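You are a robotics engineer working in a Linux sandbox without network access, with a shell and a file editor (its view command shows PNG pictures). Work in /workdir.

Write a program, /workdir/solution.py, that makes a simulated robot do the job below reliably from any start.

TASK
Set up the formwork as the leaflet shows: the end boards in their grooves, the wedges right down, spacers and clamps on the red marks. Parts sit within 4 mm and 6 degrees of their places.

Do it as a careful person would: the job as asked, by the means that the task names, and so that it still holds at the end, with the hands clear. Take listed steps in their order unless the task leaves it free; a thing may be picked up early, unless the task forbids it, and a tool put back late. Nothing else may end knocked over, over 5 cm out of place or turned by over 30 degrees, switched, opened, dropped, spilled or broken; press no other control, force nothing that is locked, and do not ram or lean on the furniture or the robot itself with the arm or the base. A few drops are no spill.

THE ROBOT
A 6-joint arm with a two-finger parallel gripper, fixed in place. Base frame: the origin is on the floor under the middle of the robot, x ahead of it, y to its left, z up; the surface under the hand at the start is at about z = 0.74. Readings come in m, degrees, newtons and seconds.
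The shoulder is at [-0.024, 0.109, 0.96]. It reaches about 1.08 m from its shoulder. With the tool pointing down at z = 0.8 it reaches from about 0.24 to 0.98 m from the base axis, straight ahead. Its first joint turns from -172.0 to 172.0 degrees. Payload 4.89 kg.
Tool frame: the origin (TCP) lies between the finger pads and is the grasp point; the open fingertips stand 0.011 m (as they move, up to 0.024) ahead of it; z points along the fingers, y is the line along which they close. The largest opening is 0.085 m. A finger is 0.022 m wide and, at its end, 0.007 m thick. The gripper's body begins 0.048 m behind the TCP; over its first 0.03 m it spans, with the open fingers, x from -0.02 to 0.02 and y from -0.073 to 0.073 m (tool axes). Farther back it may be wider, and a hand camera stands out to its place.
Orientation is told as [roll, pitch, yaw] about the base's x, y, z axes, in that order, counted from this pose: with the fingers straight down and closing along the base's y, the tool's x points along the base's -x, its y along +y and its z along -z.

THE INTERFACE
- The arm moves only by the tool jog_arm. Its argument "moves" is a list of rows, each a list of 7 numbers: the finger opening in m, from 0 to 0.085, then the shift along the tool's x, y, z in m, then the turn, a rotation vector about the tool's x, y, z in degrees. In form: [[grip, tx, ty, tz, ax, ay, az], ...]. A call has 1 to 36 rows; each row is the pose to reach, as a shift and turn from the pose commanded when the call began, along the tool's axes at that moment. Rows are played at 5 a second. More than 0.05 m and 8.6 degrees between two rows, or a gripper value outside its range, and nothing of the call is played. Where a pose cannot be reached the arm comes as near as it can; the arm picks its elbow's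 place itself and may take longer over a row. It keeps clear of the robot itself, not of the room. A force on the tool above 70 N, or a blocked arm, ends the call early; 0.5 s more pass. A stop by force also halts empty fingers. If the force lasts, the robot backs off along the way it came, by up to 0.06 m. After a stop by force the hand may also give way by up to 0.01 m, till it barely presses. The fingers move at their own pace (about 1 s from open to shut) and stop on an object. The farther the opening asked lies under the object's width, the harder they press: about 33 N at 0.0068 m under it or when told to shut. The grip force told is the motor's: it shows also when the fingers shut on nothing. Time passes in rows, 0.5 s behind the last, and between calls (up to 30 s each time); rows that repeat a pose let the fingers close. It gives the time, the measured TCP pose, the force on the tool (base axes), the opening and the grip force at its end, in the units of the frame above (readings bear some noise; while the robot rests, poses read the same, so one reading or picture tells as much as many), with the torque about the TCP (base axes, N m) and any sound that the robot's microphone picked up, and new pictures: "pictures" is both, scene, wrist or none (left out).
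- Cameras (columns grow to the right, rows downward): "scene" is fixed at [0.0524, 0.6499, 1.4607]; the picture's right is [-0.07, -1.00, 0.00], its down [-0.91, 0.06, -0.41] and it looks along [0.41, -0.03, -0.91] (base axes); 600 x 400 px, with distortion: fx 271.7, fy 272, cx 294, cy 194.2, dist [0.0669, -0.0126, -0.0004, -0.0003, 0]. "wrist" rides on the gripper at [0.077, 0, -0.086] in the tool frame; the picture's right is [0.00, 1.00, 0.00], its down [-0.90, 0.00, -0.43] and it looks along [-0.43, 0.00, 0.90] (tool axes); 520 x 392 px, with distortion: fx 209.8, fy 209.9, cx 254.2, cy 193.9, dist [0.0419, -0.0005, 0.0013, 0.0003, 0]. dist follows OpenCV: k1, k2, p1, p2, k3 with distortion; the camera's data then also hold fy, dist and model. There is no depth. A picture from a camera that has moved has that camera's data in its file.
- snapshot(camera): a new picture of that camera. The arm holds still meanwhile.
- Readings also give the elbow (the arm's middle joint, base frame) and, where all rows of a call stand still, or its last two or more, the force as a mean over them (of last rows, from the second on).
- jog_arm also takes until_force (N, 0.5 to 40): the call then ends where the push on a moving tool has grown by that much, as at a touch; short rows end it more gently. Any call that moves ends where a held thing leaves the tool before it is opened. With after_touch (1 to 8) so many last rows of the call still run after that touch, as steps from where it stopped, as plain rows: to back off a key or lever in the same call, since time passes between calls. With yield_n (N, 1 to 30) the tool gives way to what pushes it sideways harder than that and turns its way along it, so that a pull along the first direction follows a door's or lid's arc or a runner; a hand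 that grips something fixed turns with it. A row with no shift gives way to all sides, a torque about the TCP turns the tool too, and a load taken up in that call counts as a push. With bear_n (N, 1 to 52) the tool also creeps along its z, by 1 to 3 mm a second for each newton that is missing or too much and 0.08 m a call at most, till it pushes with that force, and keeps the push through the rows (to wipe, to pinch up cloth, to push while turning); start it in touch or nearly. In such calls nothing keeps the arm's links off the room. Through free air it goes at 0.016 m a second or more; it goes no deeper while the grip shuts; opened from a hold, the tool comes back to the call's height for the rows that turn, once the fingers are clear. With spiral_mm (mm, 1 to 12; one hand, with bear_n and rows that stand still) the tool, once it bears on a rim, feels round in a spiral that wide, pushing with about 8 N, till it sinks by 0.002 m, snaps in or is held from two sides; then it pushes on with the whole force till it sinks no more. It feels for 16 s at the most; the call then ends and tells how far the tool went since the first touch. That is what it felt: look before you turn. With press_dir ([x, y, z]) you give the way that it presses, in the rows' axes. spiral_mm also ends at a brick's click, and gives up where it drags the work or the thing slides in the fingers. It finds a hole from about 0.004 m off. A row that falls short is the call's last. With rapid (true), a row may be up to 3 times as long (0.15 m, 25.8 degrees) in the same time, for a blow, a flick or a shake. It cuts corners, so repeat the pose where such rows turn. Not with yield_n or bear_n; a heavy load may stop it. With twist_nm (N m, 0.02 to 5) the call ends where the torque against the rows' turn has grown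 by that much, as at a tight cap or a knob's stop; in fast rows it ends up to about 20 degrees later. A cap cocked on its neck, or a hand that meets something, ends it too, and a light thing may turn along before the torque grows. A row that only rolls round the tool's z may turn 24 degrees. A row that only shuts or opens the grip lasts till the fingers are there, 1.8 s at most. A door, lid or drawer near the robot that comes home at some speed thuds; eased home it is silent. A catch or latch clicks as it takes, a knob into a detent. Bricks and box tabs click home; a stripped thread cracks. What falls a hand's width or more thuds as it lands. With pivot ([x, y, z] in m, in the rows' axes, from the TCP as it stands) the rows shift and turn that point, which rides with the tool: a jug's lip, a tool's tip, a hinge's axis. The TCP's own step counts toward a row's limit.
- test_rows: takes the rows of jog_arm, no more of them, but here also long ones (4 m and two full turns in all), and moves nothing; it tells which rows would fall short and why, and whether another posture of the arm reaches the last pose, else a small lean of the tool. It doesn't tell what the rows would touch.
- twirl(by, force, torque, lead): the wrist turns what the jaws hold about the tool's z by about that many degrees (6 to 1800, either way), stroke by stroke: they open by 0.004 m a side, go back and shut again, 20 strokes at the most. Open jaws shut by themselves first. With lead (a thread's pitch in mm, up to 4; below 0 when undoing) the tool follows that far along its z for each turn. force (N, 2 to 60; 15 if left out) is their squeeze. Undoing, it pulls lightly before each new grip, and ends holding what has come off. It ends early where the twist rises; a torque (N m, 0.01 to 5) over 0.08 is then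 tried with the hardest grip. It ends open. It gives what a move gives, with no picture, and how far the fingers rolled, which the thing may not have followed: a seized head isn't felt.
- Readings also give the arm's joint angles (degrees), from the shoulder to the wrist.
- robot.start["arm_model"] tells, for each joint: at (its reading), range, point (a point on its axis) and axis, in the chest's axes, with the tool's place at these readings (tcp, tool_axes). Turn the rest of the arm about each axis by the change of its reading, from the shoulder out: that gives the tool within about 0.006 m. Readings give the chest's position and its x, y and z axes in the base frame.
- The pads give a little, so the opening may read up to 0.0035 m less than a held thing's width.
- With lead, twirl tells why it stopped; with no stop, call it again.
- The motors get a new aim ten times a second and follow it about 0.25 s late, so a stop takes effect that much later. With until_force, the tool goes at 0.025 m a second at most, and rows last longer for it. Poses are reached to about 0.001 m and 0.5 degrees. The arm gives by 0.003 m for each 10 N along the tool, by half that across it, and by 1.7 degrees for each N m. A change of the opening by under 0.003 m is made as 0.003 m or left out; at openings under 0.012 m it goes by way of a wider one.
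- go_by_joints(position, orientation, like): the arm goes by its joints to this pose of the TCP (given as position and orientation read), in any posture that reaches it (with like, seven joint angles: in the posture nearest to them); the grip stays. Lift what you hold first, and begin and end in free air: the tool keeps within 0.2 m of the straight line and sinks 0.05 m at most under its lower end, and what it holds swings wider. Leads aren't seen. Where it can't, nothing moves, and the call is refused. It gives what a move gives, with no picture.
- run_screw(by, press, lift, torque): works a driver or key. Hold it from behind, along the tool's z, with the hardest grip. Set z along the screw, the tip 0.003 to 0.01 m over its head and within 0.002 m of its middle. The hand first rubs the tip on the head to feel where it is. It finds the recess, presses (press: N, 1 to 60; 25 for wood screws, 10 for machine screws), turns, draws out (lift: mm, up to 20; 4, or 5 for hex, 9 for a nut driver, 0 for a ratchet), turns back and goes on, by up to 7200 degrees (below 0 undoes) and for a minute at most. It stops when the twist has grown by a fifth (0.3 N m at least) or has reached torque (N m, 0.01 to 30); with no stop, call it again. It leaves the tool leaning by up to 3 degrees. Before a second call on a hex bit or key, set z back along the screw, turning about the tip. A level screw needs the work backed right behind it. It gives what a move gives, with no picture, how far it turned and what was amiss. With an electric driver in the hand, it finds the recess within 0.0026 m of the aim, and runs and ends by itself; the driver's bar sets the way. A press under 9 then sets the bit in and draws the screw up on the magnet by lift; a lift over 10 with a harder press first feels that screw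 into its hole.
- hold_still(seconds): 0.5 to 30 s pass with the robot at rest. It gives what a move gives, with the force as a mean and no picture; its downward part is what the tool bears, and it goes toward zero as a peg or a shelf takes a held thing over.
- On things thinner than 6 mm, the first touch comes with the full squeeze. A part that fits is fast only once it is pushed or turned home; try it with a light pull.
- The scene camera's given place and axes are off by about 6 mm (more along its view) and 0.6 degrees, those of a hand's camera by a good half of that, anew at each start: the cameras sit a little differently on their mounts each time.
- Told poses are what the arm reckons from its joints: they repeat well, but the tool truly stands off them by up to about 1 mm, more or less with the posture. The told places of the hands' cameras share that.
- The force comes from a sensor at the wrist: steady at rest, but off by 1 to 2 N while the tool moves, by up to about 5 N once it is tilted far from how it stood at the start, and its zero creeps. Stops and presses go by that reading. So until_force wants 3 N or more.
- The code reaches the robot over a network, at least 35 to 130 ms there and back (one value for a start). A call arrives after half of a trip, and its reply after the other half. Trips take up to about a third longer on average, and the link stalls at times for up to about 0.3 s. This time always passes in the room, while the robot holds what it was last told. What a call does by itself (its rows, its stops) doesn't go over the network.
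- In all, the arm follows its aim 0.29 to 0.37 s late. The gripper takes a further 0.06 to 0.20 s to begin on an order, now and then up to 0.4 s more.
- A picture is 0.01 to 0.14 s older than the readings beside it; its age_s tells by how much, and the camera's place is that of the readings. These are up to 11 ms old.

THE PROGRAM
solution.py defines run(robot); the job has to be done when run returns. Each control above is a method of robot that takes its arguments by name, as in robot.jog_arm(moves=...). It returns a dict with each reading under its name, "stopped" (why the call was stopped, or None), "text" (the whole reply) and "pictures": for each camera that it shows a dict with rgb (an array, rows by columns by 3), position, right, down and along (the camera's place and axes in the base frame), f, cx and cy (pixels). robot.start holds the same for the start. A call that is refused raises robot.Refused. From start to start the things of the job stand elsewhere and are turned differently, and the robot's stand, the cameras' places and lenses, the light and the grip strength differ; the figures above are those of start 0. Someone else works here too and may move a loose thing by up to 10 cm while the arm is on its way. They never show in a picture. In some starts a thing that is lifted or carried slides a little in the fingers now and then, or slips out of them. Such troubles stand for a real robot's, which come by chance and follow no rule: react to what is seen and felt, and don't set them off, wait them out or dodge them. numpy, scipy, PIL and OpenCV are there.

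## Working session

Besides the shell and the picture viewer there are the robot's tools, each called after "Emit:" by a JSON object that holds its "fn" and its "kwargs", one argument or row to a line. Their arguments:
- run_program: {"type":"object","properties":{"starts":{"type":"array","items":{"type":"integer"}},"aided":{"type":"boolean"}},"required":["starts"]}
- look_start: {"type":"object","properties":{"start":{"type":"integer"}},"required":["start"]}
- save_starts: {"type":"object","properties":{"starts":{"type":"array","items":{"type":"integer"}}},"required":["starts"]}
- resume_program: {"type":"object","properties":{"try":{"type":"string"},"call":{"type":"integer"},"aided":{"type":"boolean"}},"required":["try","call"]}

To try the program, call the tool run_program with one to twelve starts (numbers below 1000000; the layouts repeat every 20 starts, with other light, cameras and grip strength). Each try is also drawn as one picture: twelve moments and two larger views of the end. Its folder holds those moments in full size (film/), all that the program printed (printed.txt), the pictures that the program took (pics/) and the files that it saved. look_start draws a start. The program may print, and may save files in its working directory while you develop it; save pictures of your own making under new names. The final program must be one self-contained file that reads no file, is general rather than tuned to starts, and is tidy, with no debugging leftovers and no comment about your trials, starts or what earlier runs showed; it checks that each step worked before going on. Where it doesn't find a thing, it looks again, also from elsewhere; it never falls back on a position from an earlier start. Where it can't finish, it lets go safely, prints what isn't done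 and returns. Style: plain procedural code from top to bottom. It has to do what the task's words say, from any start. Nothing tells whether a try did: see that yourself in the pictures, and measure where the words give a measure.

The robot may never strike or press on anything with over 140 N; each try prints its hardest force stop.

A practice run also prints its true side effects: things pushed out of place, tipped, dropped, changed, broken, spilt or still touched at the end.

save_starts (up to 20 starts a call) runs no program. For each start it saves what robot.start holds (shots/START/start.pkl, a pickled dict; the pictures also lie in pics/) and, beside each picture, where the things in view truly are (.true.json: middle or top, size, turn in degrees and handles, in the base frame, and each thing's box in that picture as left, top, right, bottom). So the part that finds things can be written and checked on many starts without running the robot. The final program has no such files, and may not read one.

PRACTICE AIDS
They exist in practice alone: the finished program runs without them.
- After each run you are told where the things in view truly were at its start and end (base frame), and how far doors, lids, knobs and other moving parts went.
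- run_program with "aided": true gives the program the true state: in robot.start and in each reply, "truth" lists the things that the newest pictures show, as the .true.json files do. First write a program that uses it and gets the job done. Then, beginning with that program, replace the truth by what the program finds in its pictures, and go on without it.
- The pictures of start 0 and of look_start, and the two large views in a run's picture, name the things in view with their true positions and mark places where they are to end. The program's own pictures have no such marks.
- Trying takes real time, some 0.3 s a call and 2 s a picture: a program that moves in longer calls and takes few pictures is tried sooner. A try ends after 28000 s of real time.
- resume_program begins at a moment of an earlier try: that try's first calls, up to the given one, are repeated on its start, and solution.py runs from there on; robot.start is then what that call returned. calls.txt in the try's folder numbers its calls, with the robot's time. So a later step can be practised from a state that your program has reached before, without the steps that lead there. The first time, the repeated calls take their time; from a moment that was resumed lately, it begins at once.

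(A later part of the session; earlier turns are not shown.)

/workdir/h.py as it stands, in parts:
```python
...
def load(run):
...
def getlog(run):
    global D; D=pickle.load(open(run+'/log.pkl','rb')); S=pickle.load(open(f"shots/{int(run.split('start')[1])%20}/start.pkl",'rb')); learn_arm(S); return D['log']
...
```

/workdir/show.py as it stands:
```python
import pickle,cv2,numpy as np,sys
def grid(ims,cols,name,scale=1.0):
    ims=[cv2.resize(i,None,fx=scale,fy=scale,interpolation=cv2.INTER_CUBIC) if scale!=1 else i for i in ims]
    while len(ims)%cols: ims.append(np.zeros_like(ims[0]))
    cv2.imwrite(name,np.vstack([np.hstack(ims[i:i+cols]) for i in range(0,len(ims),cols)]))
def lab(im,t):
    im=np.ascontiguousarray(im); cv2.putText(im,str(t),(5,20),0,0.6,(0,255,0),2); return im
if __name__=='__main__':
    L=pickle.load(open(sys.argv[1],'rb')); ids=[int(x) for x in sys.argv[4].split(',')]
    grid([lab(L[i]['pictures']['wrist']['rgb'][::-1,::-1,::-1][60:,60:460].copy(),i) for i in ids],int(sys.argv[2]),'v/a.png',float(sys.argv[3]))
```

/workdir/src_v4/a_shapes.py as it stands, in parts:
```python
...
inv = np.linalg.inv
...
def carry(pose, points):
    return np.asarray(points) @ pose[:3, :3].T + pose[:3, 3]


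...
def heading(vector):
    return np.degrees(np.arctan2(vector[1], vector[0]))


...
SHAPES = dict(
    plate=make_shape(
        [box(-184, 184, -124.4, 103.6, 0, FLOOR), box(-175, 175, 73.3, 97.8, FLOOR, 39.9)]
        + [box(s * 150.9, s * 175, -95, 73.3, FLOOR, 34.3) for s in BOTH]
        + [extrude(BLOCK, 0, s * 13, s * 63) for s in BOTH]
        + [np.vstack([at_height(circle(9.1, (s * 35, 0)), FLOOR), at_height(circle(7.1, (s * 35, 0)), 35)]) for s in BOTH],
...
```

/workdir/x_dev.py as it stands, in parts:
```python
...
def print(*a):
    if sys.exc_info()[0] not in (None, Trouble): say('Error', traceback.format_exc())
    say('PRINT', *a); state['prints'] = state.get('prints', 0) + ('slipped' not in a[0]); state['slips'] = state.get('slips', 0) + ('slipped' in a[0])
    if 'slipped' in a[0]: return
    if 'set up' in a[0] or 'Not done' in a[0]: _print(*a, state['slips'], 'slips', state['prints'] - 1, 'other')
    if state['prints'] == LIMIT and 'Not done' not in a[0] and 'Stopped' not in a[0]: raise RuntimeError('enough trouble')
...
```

```bash
cd /workdir && awk '{print}' runs/028_start200/trace.txt | cut -c1-190 | sed -n 1,150p
```

```text
[49 c13 p6] search 2s 
      leaflet [ 25.  301.8  -0. ] [-0.   0.   3.4] lacking []
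[80 c33 p16] search 39s lacking []
[80 c33 p16] === fill ('side', 1)
[80 c33 p16] take side [-231.6    7.9   35.1] up[-0.0, -0.0, 1.0] cost 2.2 grasp [20.  -0.  72.3] slant 0 20.8 36.8
[127 c40 p17]   taken 20.9 29.9 [-0.3 -0.4 -2.1]
[135 c44 p19]   lined [-0.1  0.2  0.2] goal ('side', 1) slant 1
[137 c45 p19]   steer 1 [ 0.2  0.2 -0.3][ 0.3 -0.2 -0.2]
[139 c46 p19]   lower 7.1 [0.3 0.9 7.3][-0.1  0.6 -0.3] [-0.2 -0.4 -2.2]
[142 c49 p20]   inhand [ 0.6  0.  -2.1][ 0.1 -0.1 -0. ]
[142 c49 p20]   lined [0.  0.  0.2] goal ('side', 1) slant 1
[144 c50 p20]   steer 1 [0.2 0.3 0. ][ 0.1 -0.3  0.2]
[148 c52 p20]   touch 7 5.4 short [-0.2  0.   0.6]
[148 c52 p20]   lower 3.4 [0.  0.3 3.4][0.1 0.  0.1] [-0.2  0.   0.6]
[159 c58 p22]   inspect side ('side', 1) [-1.7  0.5  0. ][-0.  -0.  -0.2]
[159 c58 p22] === fill ('side', -1)
[159 c58 p22] take side [-280.3  156.7   35.1] up[-0.0, -0.0, 1.0] cost 3.1 grasp [ 3.7 -0.  71.8] slant 15 20.8 36.8
[175 c67 p24]   taken 20.9 29.9 [-0.5  1.3 -1.8]
[182 c69 p25]   inhand [ 1.1 -0.1  0.9][ 0.2 -0.5 -0.1]
[184 c71 p26]   lined [-0.4 -0.1  0.1] goal ('side', -1) slant 15
[188 c73 p26]   steer 2 [-0.1 -0.1 -0. ][-0.1 -0.2  0.1]
[191 c74 p26]   lower 0.7 [0.3 0.1 0.7][-0.1 -0.2  0.1] [ 0.4 -0.1 -2.3]
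[202 c80 p28]   inspect side ('side', 1) [-1.6  0.6  0. ][-0.  -0.  -0.2]
[202 c80 p28]   inspect side ('side', -1) [ 0.1 -2.4  0. ][  -0.     0.  -179.9]
[202 c80 p28] === fill ('side', -1)
[202 c80 p28] take side [  0.1 -65.   55.9] up[0.0, -0.0, 1.0] cost 0.9 grasp [ 0.  -0.  72.3] slant 0 20.8 36.8
[220 c87 p29]   taken 20.9 30.0 [-0.1 -0.1 -2.1]
[232 c92 p31]   lined [-0.1  0.1  0. ] goal ('side', -1) slant 0
[237 c95 p31]   steer 3 [-0.6 -0.3 -0. ][ 0.1 -0.1  0.1]
[240 c96 p31]   lower 0.6 [0.  0.2 0.6][-0.   0.3  0.1] [-0.1  0.  -2.1]
[251 c102 p33] === fill ('end', 1)
[251 c102 p33] take end [247.3  53.9  34.7] up[0.0, 0.0, 1.0] cost 0.4 grasp [-0.   0.  72.5] slant 0 14.8 30.8
[267 c109 p34]   taken 14.9 29.9 [-0.1  0.2 -0.9]
[272 c111 p35]   inhand [ 0.1 -0.3 -1.2][-0.1 -0.3  0.2]
[274 c113 p36]   lined [-0.2 -0.1  0. ] goal ('end', 1) slant 0
[277 c114 p36]   steer 1 [-0.5 -0.2 -0.3][0.1 0.1 0.3]
[280 c116 p36]   lower 63.5 [-0.2 -0.3 63.5][-0.2 -0.3  0.1] [ 0.  -0.2 -1. ]
[283 c119 p37]   lined [-0.3 -0.1  0. ] goal ('end', 1) slant 1
[285 c120 p37]   steer 1 [-0.3  0.   0.8][ 0.1  0.1 -0.3]
[288 c122 p37]   lower 65.9 [ 0.1  0.8 65.9][0.3 0.1 0.1] [ 0.3  0.4 -2. ]
[291 c125 p38]   lined [-0.1 -0.3 -0. ] goal ('end', 1) slant 1
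[293 c126 p38]   steer 1 [ 0.4 -0.2  0.4][0.  0.  0.1]
[296 c128 p38]   lower 66.1 [ 0.4  0.3 66.1][ 0.3 -0.1  0. ] [-0.2 -0.1 -1.9]
[299 c131 p39]   lined [-0.2 -0.2  0. ] goal ('end', 1) slant 1
[302 c133 p39]   steer 2 [-0.5 -0.2 -0.2][-0.3  0.  -0.4]
[305 c135 p39]   lower 67.9 [-0.1 -0.2 67.9][ 0.  -0.1 -0.4] [-0.3  0.3 -1.9]
[308 c138 p40]   lined [-0.2 -0.1 -0.1] goal ('end', 1) slant 1
[310 c139 p40]   steer 1 [-0.2  0.  -0.3][-0.4 -0.1  0.2]
[313 c141 p40]   lower 68.5 [ 0.7  0.3 68.5][ 0.  -0.2  0.2] [-0.2  0.3 -1.5]
[314 c142 p40] PRINT end board: the part does not go in
[316 c143 p40] put_away
[324 c147 p40] hunt [ 430. -241.] ['end']
[350 c157 p45]   review end LOST [265.7 -13.5  -0.1] [ -0.   0. 158.]
[350 c157 p45]   review clamp [ 0.9 -3.3 -0.2][ 0.  -0.   1.5]
[350 c157 p45]   likeliest 5 0.71 end [ 424.1 -250.1   52. ] up[-0.4, -0.0, -0.92]
[385 c167 p50]   likeliest 5 0.73 end [ 424.  -250.    51.9] up[-0.4, 0.0, 0.92]
[385 c167 p50]   likeliest 5 0.47 end [281.9  25.2   5.2] up[-0.0, 1.0, 0.01]
[429 c177 p55]   review pipe LOST [260.5 -87.6  -0.2] [-0.  -0.  -0.5]
[429 c177 p55]   likeliest 5 0.79 pipe [253.8 -97.4  34.5] up[-0.0, 0.0, 1.0]
[478 c187 p60]   review end [2.  2.6 0.9][ 0.2 -0.  -0.4]
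[478 c187 p60]   likeliest 5 0.82 pipe [253.7 -97.3  34.5] up[-0.0, 0.0, 1.0]
[478 c187 p60]   likeliest 5 0.00 end [ 438.8 -186.6   25.1] up[-0.01, -0.95, 0.32]
[536 c207 p70]   review end [-2.2 -2.1 -0.9][-0.1  0.   0.3]
[536 c207 p70] search 9s lacking ['end']
[536 c207 p70] hunt [281.7  23.3] ['end']
[572 c217 p75]   likeliest 5 0.68 end [282.2  25.2   6.9] up[-0.0, 1.0, 0.0]
[611 c227 p80]   likeliest 5 0.71 end [281.8  25.2   6.9] up[0.0, 1.0, -0.0]
[630 c231 p82]   inspect side ('side', 1) [ 0.9 -0.7 -0. ][  0.   -0.  179.6]
[630 c231 p82] === fill ('side', 1)
[630 c231 p82] take side [-0.9 63.3 55.9] up[0.0, -0.0, 1.0] cost 0.9 grasp [ 0.  -0.  72.3] slant 0 20.8 36.8
[644 c237 p83] PRINT side board: the fingers did not close on the part
[647 c239 p83] hunt [-0.9 63.3] ['side']
[677 c250 p88]   likeliest 5 0.71 side [ 365.1 -129.3   31.1] up[-0.0, 0.76, 0.65]
[725 c260 p93]   likeliest 5 0.75 side [ 365.4 -129.4   29.8] up[0.0, 0.77, -0.64]
[751 c264 p95] === fill ('side', 1)
[751 c264 p95] take side [ 365.4 -129.4   29.8] up[0.0, 0.77, -0.64] cost 24.5 grasp [-86.3   0.   71.8] slant 52 20.8 36.8
[768 c271 p96]   taken 20.9 29.8 [ 2.  -4.1 -1.3]
[777 c275 p98]   lined [0.1 0.4 0. ] goal ('side', 1) slant 15
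[782 c278 p98]   steer 3 [-0.2  0.4 -0.4][0.1 0.  0. ]
[785 c279 p98]   lower 0.3 [0.8 0.2 0.6][ 0.1 -0.2  0. ] [-0.4  0.1 -2.2]
[796 c285 p100] === fill ('end', 1)
[796 c285 p100] take end [ 424.3 -249.4   51.9] up[-0.4, 0.0, 0.92] cost 2.0 grasp [ 3.7  0.  72. ] slant 8 14.8 30.8
[802 c287 p101]   review end LOST [ 433.6 -239.2   20.1] [   0.    23.4 -132.3]
[802 c287 p101] PRINT end board: things are not where they were
[802 c287 p101] hunt [ 424.5 -249.6] ['end']
[827 c297 p106]   likeliest 5 0.75 end [ 367.8 -318.3   56.8] up[-1.0, 0.0, -0.0]
[859 c307 p111]   likeliest 5 0.83 end [ 367.  -319.1   56.6] up[-1.0, -0.0, 0.0]
[876 c311 p113] === fill ('end', 1)
[876 c311 p113] take end [ 367.  -319.1   56.6] up[-1.0, -0.0, 0.0] cost 10.7 grasp [-8.8  0.  69.5] slant 52 14.8 30.8
[892 c318 p114]   taken 14.9 29.9 [ 1.6 -3.9  0.4]
[901 c322 p116]   lined [-0.4  0.1 -0.2] goal ('end', 1) slant 38
[903 c323 p116]   steer 1 [-0.1  0.4  0.7][ 0.1 -0.1  0. ]
[911 c324 p116]   lower 0.7 [0.4 0.2 0.7][ 0.1 -0.1  0. ] [-1.4  3.6 -0.9]
[920 c330 p118]   inspect end ('end', 1) [-0.5  0.2 -0.2][0.1 0.  0.3]
[920 c330 p118] === fill ('end', -1)
[920 c330 p118] take end [281.7  24.5   7. ] up[0.0, 1.0, -0.0] cost 37.1 grasp [ 8.8 15.3 35. ] slant 30 69.5 85
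[939 c337 p119]   taken 70.1 29.9 [ 1.1 -0.5 -2.5]
[946 c339 p120]   inhand [-1.4 -0.4  0.5][-0.1  0.1  0. ]
[948 c341 p121]   lined [ 0.  0. -0.] goal [ 430.1 -240.    57.4] up[1.0, -0.0, -0.0] slant 60
[952 c342 p121]   lower -1.5 [-1.5 -0.2  0.1][-0.   0.1  0.3] [-1.4  5.2  0.7]
[974 c351 p124] === fill ('end', -1)
[974 c351 p124] take end [ 431.7 -240.7   57.3] up[1.0, -0.0, -0.0] cost 10.6 grasp [-10.2   0.   68.2] slant 45 14.8 30.8
[993 c358 p125]   taken 15.100000000000001 29.6 [ 0.3 -1.7  0. ]
[1003 c362 p127]   lined [-0.1  0.   0.3] goal ('end', -1) slant 45
[1006 c364 p127]   steer 2 [-0.1  0.6 -0.1][ 0.3 -0.2  0. ]
[1014 c365 p127]   lower 0.8 [ 0.3 -0.   0.8][-0.2 -0.3  0. ] [-1.4  4.1 -0.4]
[1023 c371 p129]   inspect end ('end', -1) [-1.5 -0.7  0.2][0.1 0.  0.4]
[1023 c371 p129] === fill ('wedge', 1)
[1023 c371 p129] take wedge [186.7 150.5  42. ] up[0.0, 0.0, 1.0] cost 3.9 grasp [-0.  -7.  86.3] slant 0 35 51
[1038 c378 p130]   taken 34.8 29.9 [-0.4  0.  -1.9]
[1044 c382 p132]   lined [ 0.1 -0.3 -0. ] goal ('wedge', 1) slant 4
[1048 c384 p132]   steer 2 [-0.1  0.5  0.5][0.  0.3 0.1]
[1053 c385 p132]   lower -0.1 [-0.4  0.2 -0.1][0.1 0.3 0.1] [-0.5  0.2  0. ]
[1061 c391 p134]   inspect side ('side', -1) [ 0.8 -0.7  0. ][0.  0.  0.4]
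[1061 c391 p134]   inspect wedge ('wedge', 1) [ 0.3 -0.1  0. ][-0.   0.   0.1]
[1061 c391 p134] === fill ('wedge', -1)
[1061 c391 p134] take wedge [327.3 304.   42.7] up[-0.0, -0.0, 1.0] cost 15.4 grasp [-10.7   0.   95.5] slant 30 19.5 35.5
[1076 c398 p135]   taken 19.900000000000002 29.9 [-1.1  2.8 -1.8]
[1085 c402 p137]   lined [ 0.2  0.  -0.1] goal ('wedge', -1) slant 30
[1090 c405 p137]   steer 3 [ 0.4  1.1 -0.4][ 0.1 -0.1  0.1]
[1094 c406 p137]   lower 0.5 [-0.  -0.4  0.5][-0.1 -0.1  0. ] [-0.1  0.1  0.6]
[1106 c412 p139]   inspect wedge ('wedge', -1) [ 2.2 -0.8  0. ][-0.   0.1  1.1]
[1106 c412 p139] === fill ('spacer', 1)
[1106 c412 p139] take spacer [ 304.6 -271.4   12.4] up[0.0, -0.0, 1.0] cost 4.8 grasp [-0.   0.  36.3] slant 0 22 38
[1122 c419 p140]   taken 22.1 29.7 [-0.6 -0.3 -2.8]
[1129 c423 p142]   lined [-0.2  0.2  0.1] goal ('spacer', 1) slant 18
[1133 c425 p142]   steer 2 [-0.4  0.2  0.1][-0.1 -0.   0.1]
[1141 c426 p142]   lower 0.2 [ 0.3 -0.2  0.1][-0.1 -0.1  0.1] [ 0.5  0.6 -1.4]
[1148 c432 p144]   inspect wedge ('wedge', -1) [ 2.2 -0.7  0. ][-0.   0.1  1.2]
[1148 c432 p144]   inspect spacer ('spacer', 1) [ 0.  -1.1  0. ][-0.  0. -0.]
[1148 c432 p144] DROP (moved) spacer [ 191.9 -138.9   12.8] up[0.0, -0.0, 1.0] -> [ 255.4 -144.4   12.7] up[0.0, -0.0, 1.0]
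[1148 c432 p144] === fill ('spacer', -1)
[1148 c432 p144] take spacer [ 255.4 -144.4   12.7] up[0.0, -0.0, 1.0] cost 14.7 grasp [-24.    0.   36.3] slant 0 22 38
[1155 c434 p145]   review spacer LOST [ 255.4 -144.4   -0.8] [-0.  -0.   7.1]
[1155 c434 p145] PRINT spacer: things are not where they were
[1157 c435 p145] hunt [ 254.3 -145.4] ['spacer']
[1180 c445 p150]   likeliest 5 0.66 spacer [ 192.1 -139.2   13. ] up[0.0, 0.0, 1.0]
[1222 c455 p155]   likeliest 5 0.67 spacer [ 191.9 -138.9   13. ] up[0.0, 0.0, 1.0]
[1243 c459 p157]   inspect spacer ('spacer', 1) [-0.1 -1.2  0. ][-0.  0.  0.]
[1243 c459 p157] === fill ('spacer', -1)
[1243 c459 p157] take spacer [ 191.9 -138.8   13. ] up[0.0, 0.0, 1.0] cost 7.9 grasp [15.   0.  36.3] slant 0 22 38
[1260 c466 p158]   taken 22.1 29.4 [-0.1 -0.3 -3.2]
[1268 c470 p160]   lined [-0.3 -0.2  0.1] goal ('spacer', -1) slant 18
[1270 c471 p160]   steer 1 [-0.2  0.3  0.3][ 0.1 -0.1  0.3]
[1278 c472 p160]   lower 0.7 [0.1 0.4 0.7][ 0.1 -0.1 -0.3] [ 0.5 -0.3 -0.9]
[1286 c478 p162]   inspect spacer ('spacer', -1) [-0.7 -2.   0. ][-0.   0.  -2.3]
[1286 c478 p162] === fill ('bar', 1)
[1286 c478 p162] take bar [-372.6    8.5   16.5] up[0.0, 0.0, 1.0] cost 8.0 grasp [-0.   0.  21.5] slant 0 10.4 26.4
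[1304 c485 p163]   taken 9.6 30.2 [ 0.5 -0.1 -3.5]
[1313 c489 p165]   lined [-0.1  0.1  0.2] goal ('bar', 1) slant 16
```

```bash
cd /workdir && grep -n "" runs/028_start206/trace.txt | cut -c1-190 | sed -n '/c25[0-9]/,/c30[0-9]/p' | head -50
```

```text
83:[656 c253 p80]   likeliest 5 0.80 bar [-413.4   46.6   15.6] up[-0.0, -0.0, 1.0]
84:[674 c257 p82] === fill ('bar', 1)
85:[674 c257 p82] take bar [-413.4   46.6   15.6] up[-0.0, -0.0, 1.0] cost 7.9 grasp [-0.   0.  21.5] slant 0 10.4 26.4
86:[693 c264 p83]   taken 9.700000000000001 32.9 [-0.2 -0.2 -0.8]
87:[693 c265 p83] STOP stopped in row 4: the held thing left the tool; the commanded pose is now the measured one [] 0.0 [-0.3, -0.3, 0.6]
88:[694 c265 p83] PRINT bar: the part slipped out of the fingers
89:[694 c267 p83] DROP bar 0.0
90:[699 c268 p83] hunt [-413.7   46. ] ['bar']
91:[726 c278 p88]   likeliest 5 0.80 bar [-413.5   46.2   15.6] up[-0.0, -0.0, 1.0]
92:[763 c288 p93]   likeliest 5 0.80 bar [-413.5   46.    15.6] up[-0.0, -0.0, 1.0]
93:[781 c292 p95] === fill ('bar', 1)
94:[781 c292 p95] take bar [-413.5   46.    15.6] up[-0.0, -0.0, 1.0] cost 7.9 grasp [-0.   0.  21.5] slant 0 10.4 26.4
95:[800 c299 p96]   taken 9.700000000000001 32.8 [-0.3  0.1 -1.3]
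96:[809 c303 p98]   lined [ 0.8  0.2 -0.1] goal ('bar', 1) slant 16
```

```bash
cd /workdir && cat h.py && cat > /tmp/m.py <<'E'
import pickle, sys, numpy as np, cv2
run=sys.argv[1]; idx=[int(x) for x in sys.argv[2].split(',')]
L=pickle.load(open(f'runs/{run}/log.pkl','rb'))['log']
ims=[]
for i in idx:
    im=cv2.cvtColor(np.array(L[i]['pic']['rgb']),cv2.COLOR_RGB2BGR).copy()
    cv2.putText(im,f"p{i} c{L[i]['calls']}",(5,20),0,0.6,(0,0,255),2); ims.append(im)
while len(ims)%3: ims.append(ims[0]*0)
cv2.imwrite('v/a.png',np.vstack([np.hstack(ims[k:k+3]) for k in range(0,len(ims),3)]))
E
python /tmp/m.py 028_start200 20,21,31,32,35,36,37,39,40
```

```text
import pickle,json,time,glob,sys
for f in sorted(glob.glob('src/[a-z]_*.py')): exec(compile(open(f).read(),f,'exec'))
from show import grid,lab
np.set_printoptions(precision=2,suppress=True,linewidth=160)
TNAMES={'side board':('side',180),'end board':('end',90),'oak wedge':('wedge',0),'bar spacer':('spacer',0),'reinforcing bar':('bar',90),'duct pipe':('pipe',0),'form clamp':('clamp',90),'wedge stand':('stand',0),'bar rack':('rack',90),'leaflet':('leaflet',0)}
def tpose(t):
    k,dy=TNAMES[t['name']]; c=np.array(t['centre'])*1000
    if k=='bar': return k,frame(c,(0,0,t['yaw']+dy))
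    return k,frame((c[0],c[1],t['foot_top_z'][0]*1000),(0,0,t['yaw']+dy))
def truth_things(lists):
    out=[]
    for L in lists:
        for t in L or []:
            if t['name'] not in TNAMES: continue
            k,T=tpose(t)
            if not any(o['kind']==k and norm(o['pose'][:2,3]-T[:2,3])<5 for o in out): out.append(dict(kind=k,pose=T,tilt=t['tilt'] if k!='bar' else 0,raw=t))
    return out
def load(run):
    D=pickle.load(open(run+'/log.pkl','rb'))
    n=int(run.split('start')[1])%20
    state.update(mount=np.eye(4),balls={},table=740.,things=[],grip=85.)
    S=pickle.load(open(f'shots/{n}/start.pkl','rb')); learn_arm(S)
    V=[make_view(d['pic'],d['tool'],d['opening']) for d in D['log']]
    plate=dict(kind='plate',pose=D['plate']); calibrate(plate,V[:5])
    state['plate']=plate; state['table']=plate['pose'][2,3]
    return V,plate,truth_things([d['truth'] for d in D['log']])
def draw(view,things,col=(0,255,0),scale=2,im=None,occl=True):
    if im is None: im=cv2.resize(view['image'].astype(np.uint8)[...,::-1],None,fx=scale,fy=scale,interpolation=cv2.INTER_CUBIC)
    for t in things:
        if t['pose'] is None: continue
        _,px,_=edges_in(view,t['kind'],t['pose'],[o for o in things if o is not t and o['pose'] is not None] if occl else [])
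        for p in (px+0.5)*scale-0.5: cv2.circle(im,tuple(int(round(x)) for x in p),0 if scale<3 else 1,col,-1)
    return im
RUNS=['runs/005_start15']+sorted(glob.glob('runs/006_*'))
def PL(n):
    p=pickle.load(open('plates.pkl','rb'))[n]; a=np.hstack([np.ravel(x) for x in p])
    return frame((a[1],a[2],740),(0,0,a[-1]))
def getlog(run):
    global D; D=pickle.load(open(run+'/log.pkl','rb')); S=pickle.load(open(f"shots/{int(run.split('start')[1])%20}/start.pkl",'rb')); learn_arm(S); return D['log']
def at(L,i):
    e=L[i]
    state['mount']=e['mount']
    if 'bias' not in e:
        b=reading_bias([make_view(x['pic'],x['tool'],x['opening']) for x in L[:5]]); print('bias',b)
        for x in L: x['tool']=shifted(x['tool'],b); x['bias']=b
    state['bias']=e['bias']; state.update(mount=e['mount'],table=e['table'],things=[dict(dict(faint=False,drags=0),**t) for t in e['things']],tool=e['tool'],aim=e['tool'],opening=e['opening'],held=e['held'] and dict(e['held']),grip=e.get('grip',85))
    state['plate']=state['things'][0] if state['things'] else None
    return make_view(e['pic'],e['tool'],e['opening']) if e['camera']=='wrist' else make_view(e['pic'])
def tile(L,i,scale=2,crop=None,over=True,heldpose=None):
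    v=at(L,i); im=cv2.resize(L[i]['pic']['rgb'][...,::-1],None,fx=scale,fy=scale,interpolation=cv2.INTER_CUBIC); h=state['held']
    if over:
        im=draw(v,[t for t in obstacles() if t['kind']!='wall'],scale=scale,im=im)
        if h: im=draw(v,[dict(kind=h['thing']['kind'],pose=state['tool']@(h['pose'] if heldpose is None else heldpose))],(255,255,0),scale,im)
    im=im[::-1,::-1]
    if crop: im=im[int(crop[2]*scale):int(crop[3]*scale),int(crop[0]*scale):int(crop[1]*scale)]
    return lab(im.copy(),i)
state['barred']=[]
```

View /workdir/v/a.png

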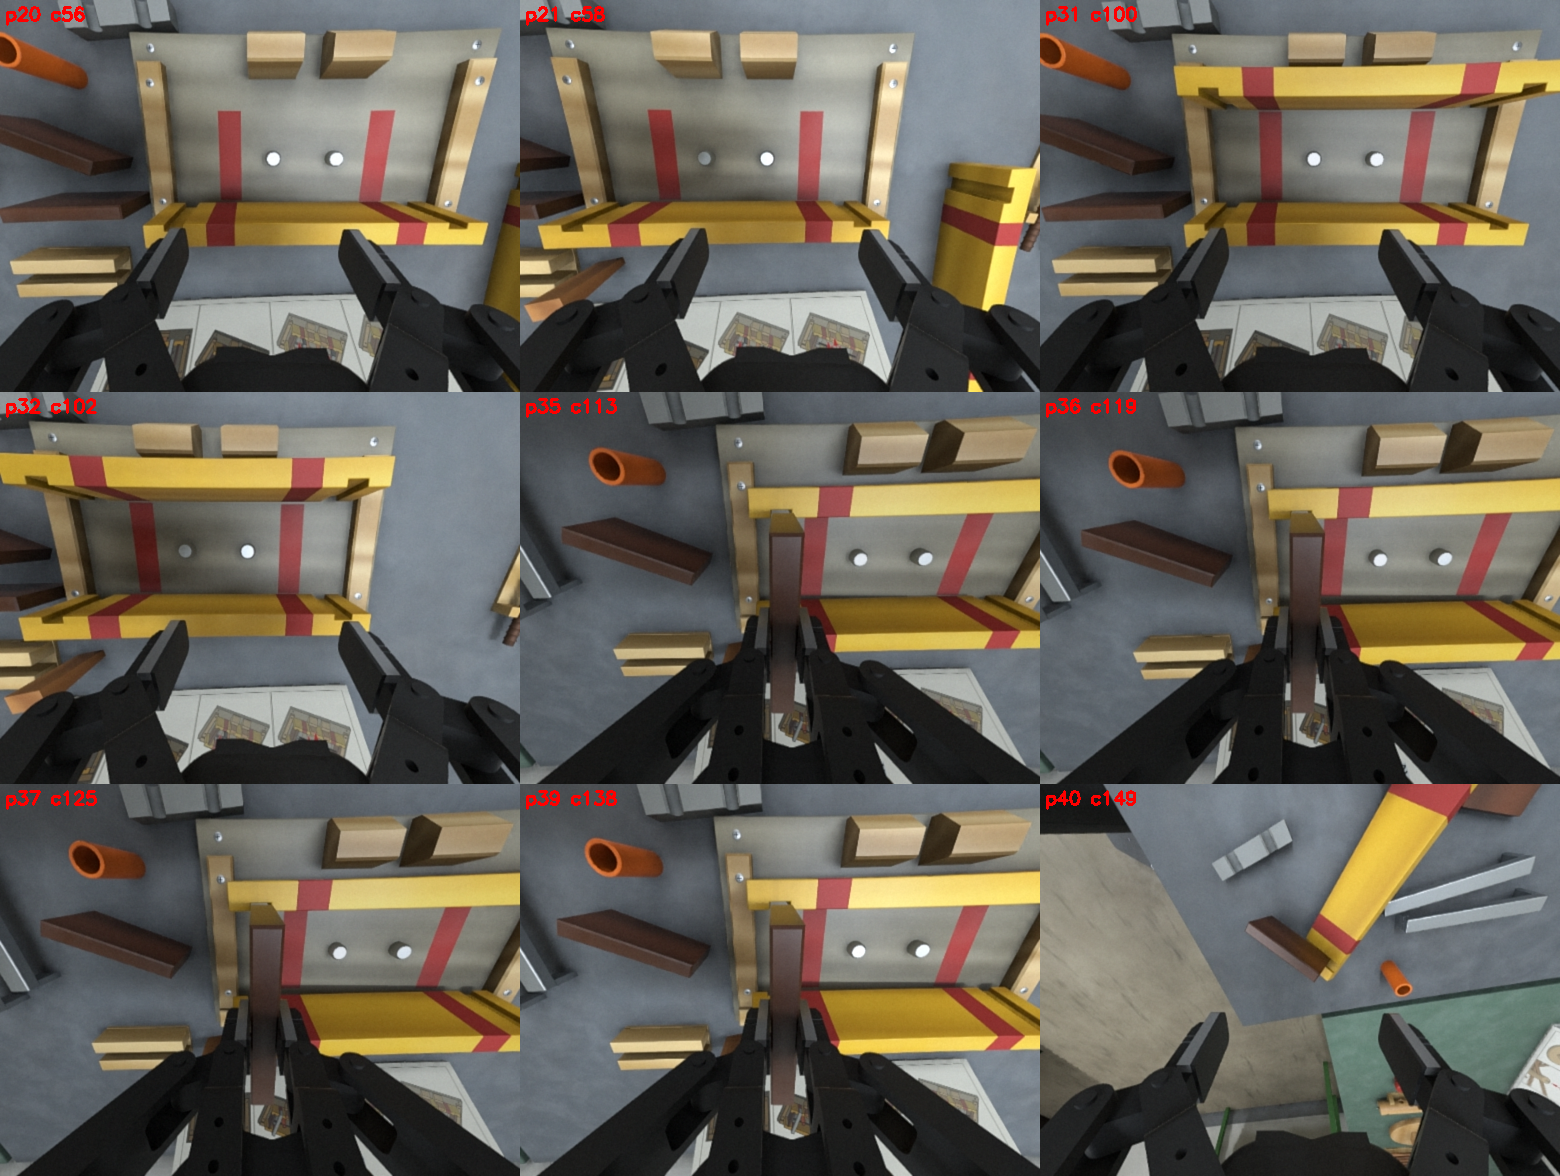

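```bash
cd /workdir && cat > /tmp/q.py <<'E'
from h import *
L=getlog('runs/028_start200')
P=D['plate']
for i in range(16,41):
    e=L[i]
    out=[]
    for t in e['truth'] or []:
        if t['name'] in('side board','end board'):
            c=carry(inv(P),np.array(t['centre'])*1000)
            if abs(c[0])<200 and abs(c[1])<120 or i>38: out.append(f"{t['name'][:4]} {c} yaw {t['yaw']-heading(P[:3,0]):.1f} tilt {t['tilt']}")
    h=e['held']
    print(i,e['calls'],' | '.join(out), '   HELD '+str(carry(inv(P)@e['tool']@h['pose'],SHAPES[h['thing']['kind']]['middle'])) if h else '')
E
PYTHONPATH=. python /tmp/q.py; cat src/f_form.py
```

```text
# ---------------------------------------------------------------- the form

# The leaflet's steps. A place is a kind of part and a side of the plate.
STEPS = [(kind, side) for kind in ("side", "end", "wedge", "spacer", "bar", "pipe", "clamp") for side in (1, -1)]
NAMES = dict(side="side board", end="end board", wedge="wedge", spacer="spacer", bar="bar", pipe="pipe", clamp="clamp")

# How far above its place a part waits for the last look, and how far above it it first meets a rim.
HOVER = dict(side=32, end=82, wedge=80, spacer=82, bar=62, pipe=26, clamp=42)
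ENTRY = dict(side=13, end=70, wedge=38, spacer=70, bar=10, pipe=14, clamp=30)

# How hard a part that is well in may be pushed, and how far above its place it may then be let go.
PUSH = dict(side=7, end=7, wedge=18, spacer=7, bar=7, pipe=7, clamp=12)
SHORT = dict(side=5, end=20, wedge=14, spacer=8, bar=7.5, pipe=7, clamp=18)
PRESSED = ("end", "wedge", "clamp")


def home(place):
    """Where the leaflet puts a part."""
    kind, side = place
    return state["plate"]["pose"] @ dict(
        side=frame((0, side * 62.6, FLOOR), (0, 0, 90 + side * 90)), end=frame((side * 125, 0, FLOOR), (0, 0, 90)),
        wedge=frame((side * 38, -78.4, FLOOR + 0.3), (3.4, 0, 0)), spacer=frame((side * 85, 0, FLOOR), (0, 0, 90)),
        bar=frame((0, side * 25, FLOOR + 22.2)), pipe=frame((side * 35, 0, FLOOR)),
        clamp=frame((side * 85, 0, RIM - 30.2), (0, 0, 90)))[kind]


def part_at(place):
    return next((thing for thing in state["things"] if thing["place"] == place), None)


def on_plate(thing):
    x, y, z = carry(inv(state["plate"]["pose"]) @ thing["pose"], SHAPES[thing["kind"]]["probes"]).T
    return ((abs(x) < 182) & (y > -122) & (y < 102) & (z > FLOOR - 4)).any()


def spanning(first, last, z):
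    """The level pose, at a height over the table, whose x runs through two points."""
    return frame((*(first + last)[:2] / 2, state["table"] + z), (0, 0, heading(last - first)))


def point_of(place, point):
    """A point of a set part, given as it would lie in the plate's frame if the part were right at home."""
    part = part_at(place)
    return carry(part["pose"] @ inv(home(place)) @ state["plate"]["pose"], point)


def target(place):
    """Where to set a part so that it fits those that are set already."""
    kind, side = place
    plate = state["plate"]["pose"]
    if place == ("side", -1):
        return shifted(home(place), -2 * plate[:3, 1])
    if kind in ("end", "spacer", "clamp"):
        x, _, z = carry(inv(plate), home(place)[:3, 3])
        first, last = (point_of(("side", s), (x, s * 58, RIM)) for s in BOTH)
        if kind == "end":
            return spanning(first, last, z)
        return shifted(home(place), plate[:3, 1] * carry(inv(plate), (first + last) / 2)[1])
    if kind == "bar":
        pose = spanning(*(point_of(("spacer", s), (s * 85, side * 25, FLOOR + 22)) for s in BOTH), FLOOR + 22.2)
        return pose @ frame((-carry(inv(plate), pose[:3, 3])[0], 0, 0))
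    return home(place)


def goals_for(place):
    """The poses in which a part may be let go at its place, each with the way in and a cost.

    The back board and the wedges go in aslant, along the rail and the blocks. A spacer may be let
    go on one edge, leaning inward so that the knuckles clear the end board, and a wedge part way down.
    """
    kind, side = place
    plate, pose = state["plate"]["pose"], target(place)
    way = plate[:3, :3] @ (0, -0.09 if kind == "wedge" or place == ("side", 1) else 0, 1)
    variants = [(pose, 0, 0)]
    if kind == "spacer":
        edge = plate @ frame((side * 74, 0, FLOOR))
        variants += [(edge @ frame((side * lean / 12, 0, 0), (0, -side * lean, 0)) @ inv(edge) @ pose, 0, lean / 6) for lean in range(6, 25, 3)]
    if kind == "wedge":
        variants += [(shifted(pose, way * short), short, 2 + short / 4) for short in (6, 12)]
    return [dict(pose=each, rest=pose, way=way, hover=HOVER[kind] - short, entry=ENTRY[kind] - short,
                 spare=0 if short else 12, cost=cost, place=place)
            for variant, short, cost in variants for each in alike(kind, variant)]


def offset(kind, pose, wanted):
    """How far a part is off a pose, in mm at its middle and in degrees, and its pose as named nearest to that."""
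    named = max(alike(kind, pose), key=lambda each: np.trace(wanted[:3, :3].T @ each[:3, :3]))
    middle, axis = SHAPES[kind]["middle"], dict(bar=0, pipe=2).get(kind)
    turn = norm(turn_of(inv(wanted) @ named))
    if axis is not None:
        turn = np.degrees(np.arcsin(min(1, norm(np.cross(wanted[:3, axis], named[:3, axis])))))
    return norm(carry(named, middle) - carry(wanted, middle)), turn, named


# ---------------------------------------------------------------- putting a part down on the way

# The ways of resting on the bench, from the one nearest to a part's place to the farthest. A fallen
# part is stood up by turning it about the closing line, which for most goes by way of its end.
STAGES = dict(
    side=[[UPRIGHT], [ON_END], FALLEN["side"]], end=[[UPRIGHT], [ON_END], [spin(x=90)]],
    wedge=[[UPRIGHT], [spin(x=86.6)], [spin(x=180)], [ON_END]], spacer=[[UPRIGHT], [ON_END], FALLEN["spacer"]],
    bar=[[UPRIGHT]], pipe=[[UPRIGHT], [ON_END]], clamp=[[UPRIGHT], [ON_END], FALLEN["clamp"]])


def free_spot(*but):
    """The freest spot of the bench in front of the plate, at an easy reach."""
    plate, things = state["plate"]["pose"], obstacles(*but)
    worth = {}
    for x in range(-440, 441, 30):
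        for y in range(-330, 1, 30):
            spot = carry(plate, (x, y, 0))
            room = min(gap(np.array([[*spot[:2], spot[2] + 15, 0]]), things, 220), y + 440)
            awkward = abs(norm(spot[:2]) - 580) / 5 + 3 * max(0, heading(spot) - 65)
            worth[tuple(spot)] = room - awkward - 1000 * (not 430 < norm(spot[:2]) < 760)
    return max(worth, key=worth.get)


def stops_at(spot, thing, turns):
    """The poses that a part has room for on a spot of the bench, resting in some ways and turned every way."""
    poses = [frame(spot, (0, 0, yaw)) @ resting(thing["kind"], turn) for turn in turns for yaw in range(0, 360, 30)]
    return [pose for pose in poses if gap(body_of(thing["kind"], pose), obstacles(thing)) > 15]


def stop_goals(kind, pose, cost):
    return [dict(pose=each, rest=each, way=np.array([0, 0, 1.0]), hover=25, entry=0, spare=12, cost=cost, place=None)
            for each in alike(kind, pose)]


def spare_goals(thing):
    """Goals on a free spot for a part that is merely to be out of the hand or out of the way."""
    kind, spot = thing["kind"], free_spot(thing)
    return [goal for stage, turns in enumerate(STAGES[kind]) for pose in stops_at(spot, thing, turns)
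            for goal in stop_goals(kind, pose, 6 * stage)]


def plan_for(thing, goals):
    """The best grasp of a part, and its goals: the given ones, and stops from which it can be taken anew for them."""
    kind, pose, spot = thing["kind"], thing["pose"], free_spot(thing)
    plan = best_grasp(thing, goals, odd=True)
    for turns in STAGES[kind]:
        bound = plan["cost"] if plan else 150
        stops, settings = [], {}
        for thing["pose"] in stops_at(spot, thing, turns) if bound > 22 else ():
            onward = best_grasp(thing, goals, min([bound - 10] + [stop["cost"] - 4 for stop in stops]), True, settings)
            stops += stop_goals(kind, thing["pose"], onward["cost"] + 10) if onward else []
        thing["pose"], goals = pose, goals + stops
        plan = (stops and best_grasp(thing, goals, bound, odd=True)) or plan
    return plan, goals


def free_without(thing, others):
    """Whether a part could be taken if some others were out of the way."""
    everything, goals = state["things"], spare_goals(thing)
    state["things"] = obstacles(*others)
    plan = best_grasp(thing, goals, 150, odd=True)
    state["things"] = everything
    return plan is not None


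def plan_drag(thing):
    """Where to press on a part and how far to draw it so that it can be grasped, or else has more room, as (tool, move, can be).

    A part that no move is sure to free is drawn another way each time, also a little against the plate's pins and rails.
    """
    kind, pose, others, shape = thing["kind"], thing["pose"], obstacles(thing), SHAPES[thing["kind"]]
    tops = carry(pose, shape["skin"][shape["facing"] @ pose[2, :3] > 0.5])
    tops = tops[np.argsort(norm((tops - middle_of(thing))[:, :2], axis=1))][:30:4]
    tools = [frame(top, (0, 0, heading(top))) @ spin(y=-lean) @ spin(z=yaw) @ DOWN @ frame((0, 0, -fingertip(0)))
             for top in tops for lean in (0, 25) for yaw in (0, 45, -45, 90)]
    tools = [tool for tool in tools if pose_cost([tool, raised(tool, 30)], 0, others) < np.inf]
    goals, settings, best, bound = spare_goals(thing), {}, (None, None, False), np.inf
    dice = np.random.default_rng(int(state["reply"]["clock"]))
    for move in np.vstack([at_height(circle(length, corners=12), 0) for length in (15, 30, 60, 100)]):
        shares = (0.25, 0.5, 0.75, 1)
        firm = obstacles(thing, state["plate"]) if norm(move) < 20 else others
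        if any(overlaps(kind, shifted(pose, move * share), firm) for share in shares):
            continue
        tool = next((tool for tool in tools if pose_cost([shifted(tool, move * share) for share in shares], 0, others) < np.inf), None)
        if tool is None:
            continue
        thing["pose"] = shifted(pose, move)
        plan = None if overlaps(kind, thing["pose"], others) else best_grasp(thing, goals, min(bound, 150), True, settings)
        cramped = 200 - gap(body_of(kind, thing["pose"]), others) + abs(norm(middle_of(thing)[:2]) - 580) / 4 + dice.uniform(0, 20)
        swept = [dict(kind=kind, pose=shifted(pose, move * share)) for share in shares]
        shoves = any(overlaps(other["kind"], other["pose"], swept) for other in obstacles(thing, state["plate"]))
        cost = (plan["cost"] if plan else cramped) + norm(move) / 20 + 30 * shoves
        if cost < bound:
            best, bound = (tool, move, plan is not None), cost
    thing["pose"] = pose
    return best

Traceback (most recent call last):
  File "/tmp/q.py", line 1, in <module>
    from h import *
  File "/workdir/h.py", line 2, in <module>
    for f in sorted(glob.glob('src/[a-z]_*.py')): exec(compile(open(f).read(),f,'exec'))
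                                                  ~~~~^^^^^^^^^^^^^^^^^^^^^^^^^^^^^^^^^^
  File "src/a_shapes.py", line 11, in <module>
    import cv2
ModuleNotFoundError: No module named 'cv2'
```

```bash
cd /workdir && cp /tmp/q.py q1.py && python q1.py
```

```text
Traceback (most recent call last):
  File "/workdir/q1.py", line 3, in <module>
    P=D['plate']
      ^
NameError: name 'D' is not defined
```

```bash
cd /workdir && cat src/d_move.py
```

```text
# ---------------------------------------------------------------- moving

DOWN = spin(y=180)


def note(reply):
    """Keeps a reply's readings."""
    tool = np.eye(4)
    tool[:3, :3] = Rotation.from_euler("xyz", reply["orientation"], degrees=True).as_matrix()
    state["tool"] = frame(np.array(reply["position"]) * 1000 + state["bias"]) @ tool @ DOWN
    state["opening"] = min(reply["width"] * 1000, 85.3)
    state["force"] = np.array(reply.get("mean force") or reply["force"], float)
    state["reply"] = reply
    return reply


def play(poses, grip=None, **options):
    """Plays tool poses as rows; tells whether all were played. The reckoned aim is drawn toward the readings."""
    if grip is not None:
        state["grip"] = float(np.clip(grip, 0, 85))
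    for first in range(0, len(poses), 36):
        batch = poses[first:first + 36]
        steps = [inv(state["aim"]) @ pose for pose in batch]
        rows = [[state["grip"] / 1000, *(step[:3, 3] / 1000).tolist(), *turn_of(step).tolist()] for step in steps]
        try:
            reply = note(state["robot"].jog_arm(moves=rows, **options))
        except state["robot"].Refused as refusal:
            raise Trouble(f"a move was refused ({refusal})") from refusal
        miss = inv(batch[-1]) @ state["tool"]
        if reply["stopped"] or not is_near(batch[-1], state["tool"], 12, 4):
            state["aim"] = state["tool"]
            return False
        state["aim"] = batch[-1] @ frame(0.4 * miss[:3, 3], 0.3 * turn_of(miss))
    return True


def lean_and_yaw(tool):
    """Splits the tool's turn into a lean and a yaw, the yaw counted so as to pass the wrist's free range."""
    axis = np.cross((0, 0, -1), tool[:3, 2])
    lean = axis / max(norm(axis), 1e-9) * np.degrees(np.arctan2(norm(axis), -tool[2, 2]))
    joints = posture(tool)
    middle = joints["swing"] - joints["roll"] if joints else heading(tool[:3, 3]) - 12
    return np.r_[lean[:2], middle + wrap(heading(-(spin(*-lean) @ tool)[:3, 0]) - middle)]


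def glide(start, goal, step=45.0, turn=8.0):
    """Poses along a straight line that speed up and slow down smoothly."""
    first, last = (np.r_[pose[:3, 3], lean_and_yaw(pose)] for pose in (start, goal))
    span = last - first
    count = int(1.5 * max(norm(span[:3]) / step, (norm(span[3:5]) + abs(span[5])) / turn)) + 1
    share = np.arange(1, count + 1) / count
    return [frame(p[:3], (p[3], p[4], 0)) @ spin(z=p[5]) @ DOWN for p in first + span * (share ** 2 * (3 - 2 * share))[:, None]]


def bulk(tool, opening, load):
    """Balls (x, y, z, radius) for the hand and its load, which is given as (kind, pose in the tool)."""
    balls = hand_balls(round(opening))
    if load is not None:
        balls = np.vstack([balls, body_of(*load)])
    return np.column_stack([carry(tool, balls[:, :3]), balls[:, 3]])


def body_of(kind, pose):
    return np.insert(carry(pose, SHAPES[kind]["probes"]), 3, 0, 1)


def gap(balls, things, limit=40.0):
    """The least gap between some balls and the things, up to a limit."""
    if not things:
        return limit
    shapes, poses = [SHAPES[thing["kind"]] for thing in things], np.array([thing["pose"] for thing in things])
    middles, halves = (np.array([shape[key] for shape in shapes])[..., None] for key in ("middle", "half"))
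    local = poses[:, :3, :3].transpose(0, 2, 1) @ (balls[:, :3].T - poses[:, :3, 3:])
    near = (abs(local - middles) - halves).max(1) - balls[:, 3] < limit
    return min([limit] + [(distance(local[index].T[near[index]], shapes[index]["solids"]) - balls[near[index], 3]).min()
                          for index in np.flatnonzero(near.any(1))])


def headroom(balls):
    return (balls[:, 2] - balls[:, 3]).min() - state["table"]


def clearance(tool, opening, things, load=None, limit=40.0):
    """The least gap between the arm, the hand and its load, and the table and the things."""
    joints = posture(tool)
    if joints is None:
        return -100.0
    balls = np.vstack([bulk(tool, opening, load), joints["balls"]])
    return min(headroom(balls), gap(balls, things, limit))


def direct_route(start, goal, opening, load):
    """A clear way from one tool pose to another: up, across above all loose things, and down."""
    things = obstacles()

    def leg_is_clear(first, last, need, growth, wanted):
        return all(clearance(pose, opening, things, load, wanted) >= min(wanted, need + growth * norm(pose[:3, 3] - first[:3, 3]))
                   for pose in glide(first, last, 20, 6)[::-1])

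    ends = (start, goal)
    needs = [max(clearance(end, opening, things, load), least) - 1.5 for end, least in zip(ends, (-5, 0))]
    top = max(end[2, 3] + max(0, 110 - headroom(bulk(end, opening, load))) for end in ends)
    for wanted in (24.0, 9.0):
        for rise in (0, 25, 55, 100, 160, 230):
            stops = []
            for end, need in zip(ends, needs):
                above = raised(end, top + rise - end[2, 3])
                drawn = [(shifted(above, -share * end[:3, 3] * (1, 1, 0)), 0.15 * (share != 0))
                         for share in (0, 0.03, 0.07, 0.13, 0.2, -0.07, -0.15)]
                stops.append(next((stop for stop, growth in drawn if clearance(stop, opening, things, load, wanted) >= wanted
                                   and leg_is_clear(end, stop, need, growth, wanted)), None))
            if all(stop is not None for stop in stops) and leg_is_clear(*stops, wanted, 0, wanted):
                return glide(start, stops[0]) + glide(*stops) + glide(stops[1], goal) + [goal]
    return None


def route(start, goal, opening, load=None):
    """A clear way, if need be by a stop in easy reach, which leads round the robot's base or out of an awkward posture."""
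    if path := direct_route(start, goal, opening, load):
        return path
    bearing = (heading(start[:3, 3]) + heading(goal[:3, 3])) / 2
    stop = spin(z=bearing) @ frame((580, 0, state["table"] + 300)) @ DOWN
    way_out = [start]
    for pose in glide(start, stop, 20, 4):
        if posture(way_out[-1]) is None:
            way_out.append(pose)
    legs = [direct_route(way_out[-1], stop, opening, load), direct_route(stop, goal, opening, load)]
    return way_out + legs[0] + legs[1] if all(legs) else None


def obstacles(*but):
    return [thing for thing in state["things"] if thing["pose"] is not None and not any(thing is other for other in but)]


def still_held():
    return state["held"] is not None and state["opening"] > state["held"]["width"] - 5


def check_hold():
    if state["held"] is not None and not still_held():
        raise Trouble("the part slipped out of the fingers")


def follow(path, grip):
    """Plays a path through free air."""
    played = play(path, grip)
    check_hold()
    if not played:
        raise Trouble("the hand was stopped on its way")


def travel(goal, grip=None):
    """Takes the hand, with what it holds, to a pose by a clear way. A pose with no way to it is barred for a while."""
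    held = state["held"]
    load = held and (held["thing"]["kind"], held["pose"])
    path = route(state["aim"], goal, max(state["opening"], grip or 0), load)
    if path is None and grip is not None and grip < state["opening"]:
        play([state["aim"]], grip)
        path = route(state["aim"], goal, grip, load)
    if path is None:
        state["barred"] += [goal] * (held is None)
        raise Trouble("there is no clear way for the hand")
    follow(path, grip)


def slide(goal, grip=None):
    """A short straight move in free air."""
    follow(glide(state["aim"], goal, 14, 4) + [goal], grip)


def creep(goal, force, step=2.0):
    """A slow straight move that ends at a touch; tells whether it got to the end without one."""
    move = inv(state["aim"]) @ goal
    count = int(np.clip(norm(move[:3, 3]) / step, 2, 36))
    shares = np.arange(1, count + 1) / count
    return play([state["aim"] @ frame(move[:3, 3] * share, turn_of(move) * share) for share in shares], until_force=force)


def backed(tool, by):
    return shifted(tool, -by * tool[:3, 2])


def snap(camera="wrist"):
    reply = state["robot"].snapshot(camera=camera)
    if camera == "scene":
        return make_view(reply["pictures"][camera])
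    return make_view(reply["pictures"][camera], state["tool"], state["opening"])


def looking(point, yaw, away, pitch):
    """The tool pose from which the hand camera has a point in the free middle of its picture."""
    tool = spin(z=yaw) @ spin(y=pitch) @ DOWN
    return frame(np.array(point) - tool[:3, :3] @ (CAMERA + away * np.array((-0.26, 0, 0.966)))) @ tool


def view_of(point, yaw=None, away=370, pitches=(10, 0, -10, -20, -30, -40)):
    """Takes a picture of a point from above, or from as near there as the arm gets; gives a list with that one, or an empty list."""
    for pitch in pitches:
        tool = looking(point, heading(point) if yaw is None else yaw, away, pitch)
        if clearance(tool, 85, obstacles()) > 20 and (path := route(state["aim"], tool, 85)):
            if not play(path, 85):
                if "force" in (state["reply"]["stopped"] or ""):
                    raise Trouble("the hand was stopped on its way")
                play([state["aim"]] * 2)
            return [snap()]
    return []
```

```bash
cd /workdir && sed -i 's/^P=D/import h as H; P=H.D/' q1.py && python q1.py
```

```text
Traceback (most recent call last):
ValueError: not enough values to unpack (expected 2, got 0)

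During handling of the above exception, another exception occurred:

Traceback (most recent call last):
  File "/workdir/q1.py", line 9, in <module>
    c=carry(inv(P),np.array(t['centre'])*1000)
            ~~~^^^
numpy.linalg.LinAlgError: 0-dimensional array given. Array must be at least two-dimensional
```

```bash
cd /workdir && sed -i "s/P=H.D\['plate'\]/P=H.D['plate']['pose']/" q1.py && python q1.py
```

```text
16 35  
17 42 side [ -0.07  59.04 117.4 ] yaw 0.0 tilt 0    HELD [  0.21  59.67 118.14]
18 44 side [ 0.58 58.33 88.39] yaw 0.0 tilt 1    HELD [ 0.14 59.47 87.85]
19 49 side [ 0.58 58.33 88.39] yaw 0.0 tilt 1    HELD [ 0.69 59.63 88.03]
20 56 side [ 1.95 61.16 62.39] yaw 0.0 tilt 3 
21 58 side [ 1.95 61.16 62.39] yaw 0.0 tilt 3 
22 60 side [ 1.95 61.16 62.39] yaw 0.0 tilt 3 
23 62 side [ 1.95 61.16 62.39] yaw 0.0 tilt 3 
24 69 side [ 1.95 61.16 62.39] yaw 0.0 tilt 3 | side [  0.74 -64.7  118.42] yaw 0.0 tilt 0    HELD [  0.43 -63.6  118.43]
25 71 side [ 1.95 61.16 62.39] yaw 0.0 tilt 3 | side [ -0.02 -64.    87.42] yaw 0.0 tilt 0    HELD [  0.2  -64.07  88.24]
26 78 side [ 1.95 61.16 62.39] yaw 0.0 tilt 3 | side [ -0.07 -65.42  55.42] yaw 0.0 tilt 0 
27 80 side [ 1.95 61.16 62.39] yaw 0.0 tilt 3 | side [ -0.07 -65.42  55.42] yaw 0.0 tilt 0 
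28 82 side [ 1.95 61.16 62.39] yaw 0.0 tilt 3 | side [ -0.07 -65.42  55.42] yaw 0.0 tilt 0 
29 90 side [ 1.95 61.16 62.39] yaw 0.0 tilt 3 | side [  0.74 -66.11 117.42] yaw 180.0 tilt 0    HELD [ -0.01 -64.54 117.85]
30 92 side [ 1.95 61.16 62.39] yaw 0.0 tilt 3 | side [ -0.02 -65.41  87.42] yaw 180.0 tilt 1    HELD [  0.55 -64.65  87.89]
31 100 side [ 1.95 61.16 62.39] yaw 0.0 tilt 3 | side [ -0.07 -65.42  55.42] yaw 180.0 tilt 0 
32 102 side [ 1.95 61.16 62.39] yaw 0.0 tilt 3 | side [ -0.07 -65.42  55.42] yaw 180.0 tilt 0 
33 104 side [ 1.95 61.16 62.39] yaw 0.0 tilt 3 | side [ -0.07 -65.42  55.42] yaw 180.0 tilt 0 
34 111 side [ 1.95 61.16 62.39] yaw 0.0 tilt 3 | side [ -0.07 -65.42  55.42] yaw 180.0 tilt 0 | end  [125.93  -1.65 166.19] yaw 180.0 tilt 1    HELD [126.49  -0.69 167.38]
35 113 side [ 1.95 61.16 62.39] yaw 0.0 tilt 3 | side [ -0.07 -65.42  55.42] yaw 180.0 tilt 0 | end  [125.88  -1.65 138.19] yaw 180.0 tilt 1    HELD [125.86  -0.72 137.54]
36 119 side [ 4.1  60.45 77.39] yaw -1.0 tilt 4 | side [ -0.07 -65.42  55.42] yaw 180.0 tilt 0 | end  [126.59  -2.36 138.19] yaw 179.0 tilt 1    HELD [126.59  -1.36 137.14]
37 125 side [ 3.39 59.74 76.39] yaw -1.0 tilt 7 | side [ -0.07 -65.42  55.42] yaw 180.0 tilt 0 | end  [125.17  -2.36 138.19] yaw 180.0 tilt 1    HELD [125.62  -1.1  137.24]
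38 131 side [ 2.68 59.04 76.39] yaw -1.0 tilt 8 | side [ -0.07 -65.42  55.42] yaw 180.0 tilt 0 | end  [125.17  -2.36 138.19] yaw 180.0 tilt 1    HELD [125.6   -1.26 137.37]
39 138 side [ 2.68 59.04 75.39] yaw -1.0 tilt 11 | end  [265.01 -13.58  33.95] yaw 68.0 tilt 0 | side [ -0.07 -65.42  55.42] yaw 180.0 tilt 0 | end  [125.88  -1.65 138.19] yaw 180.0 tilt 1    HELD [126.19  -0.69 137.04]
40 149 side [ 364.1  -129.46   29.81] yaw -39.0 tilt 50 | end  [280.49  24.61   5.92] yaw 68.0 tilt 90 | side [ -0.07 -65.42  55.42] yaw 180.0 tilt 0 | end  [ 422.93 -250.32   52.73] yaw 138.0 tilt 23 
```

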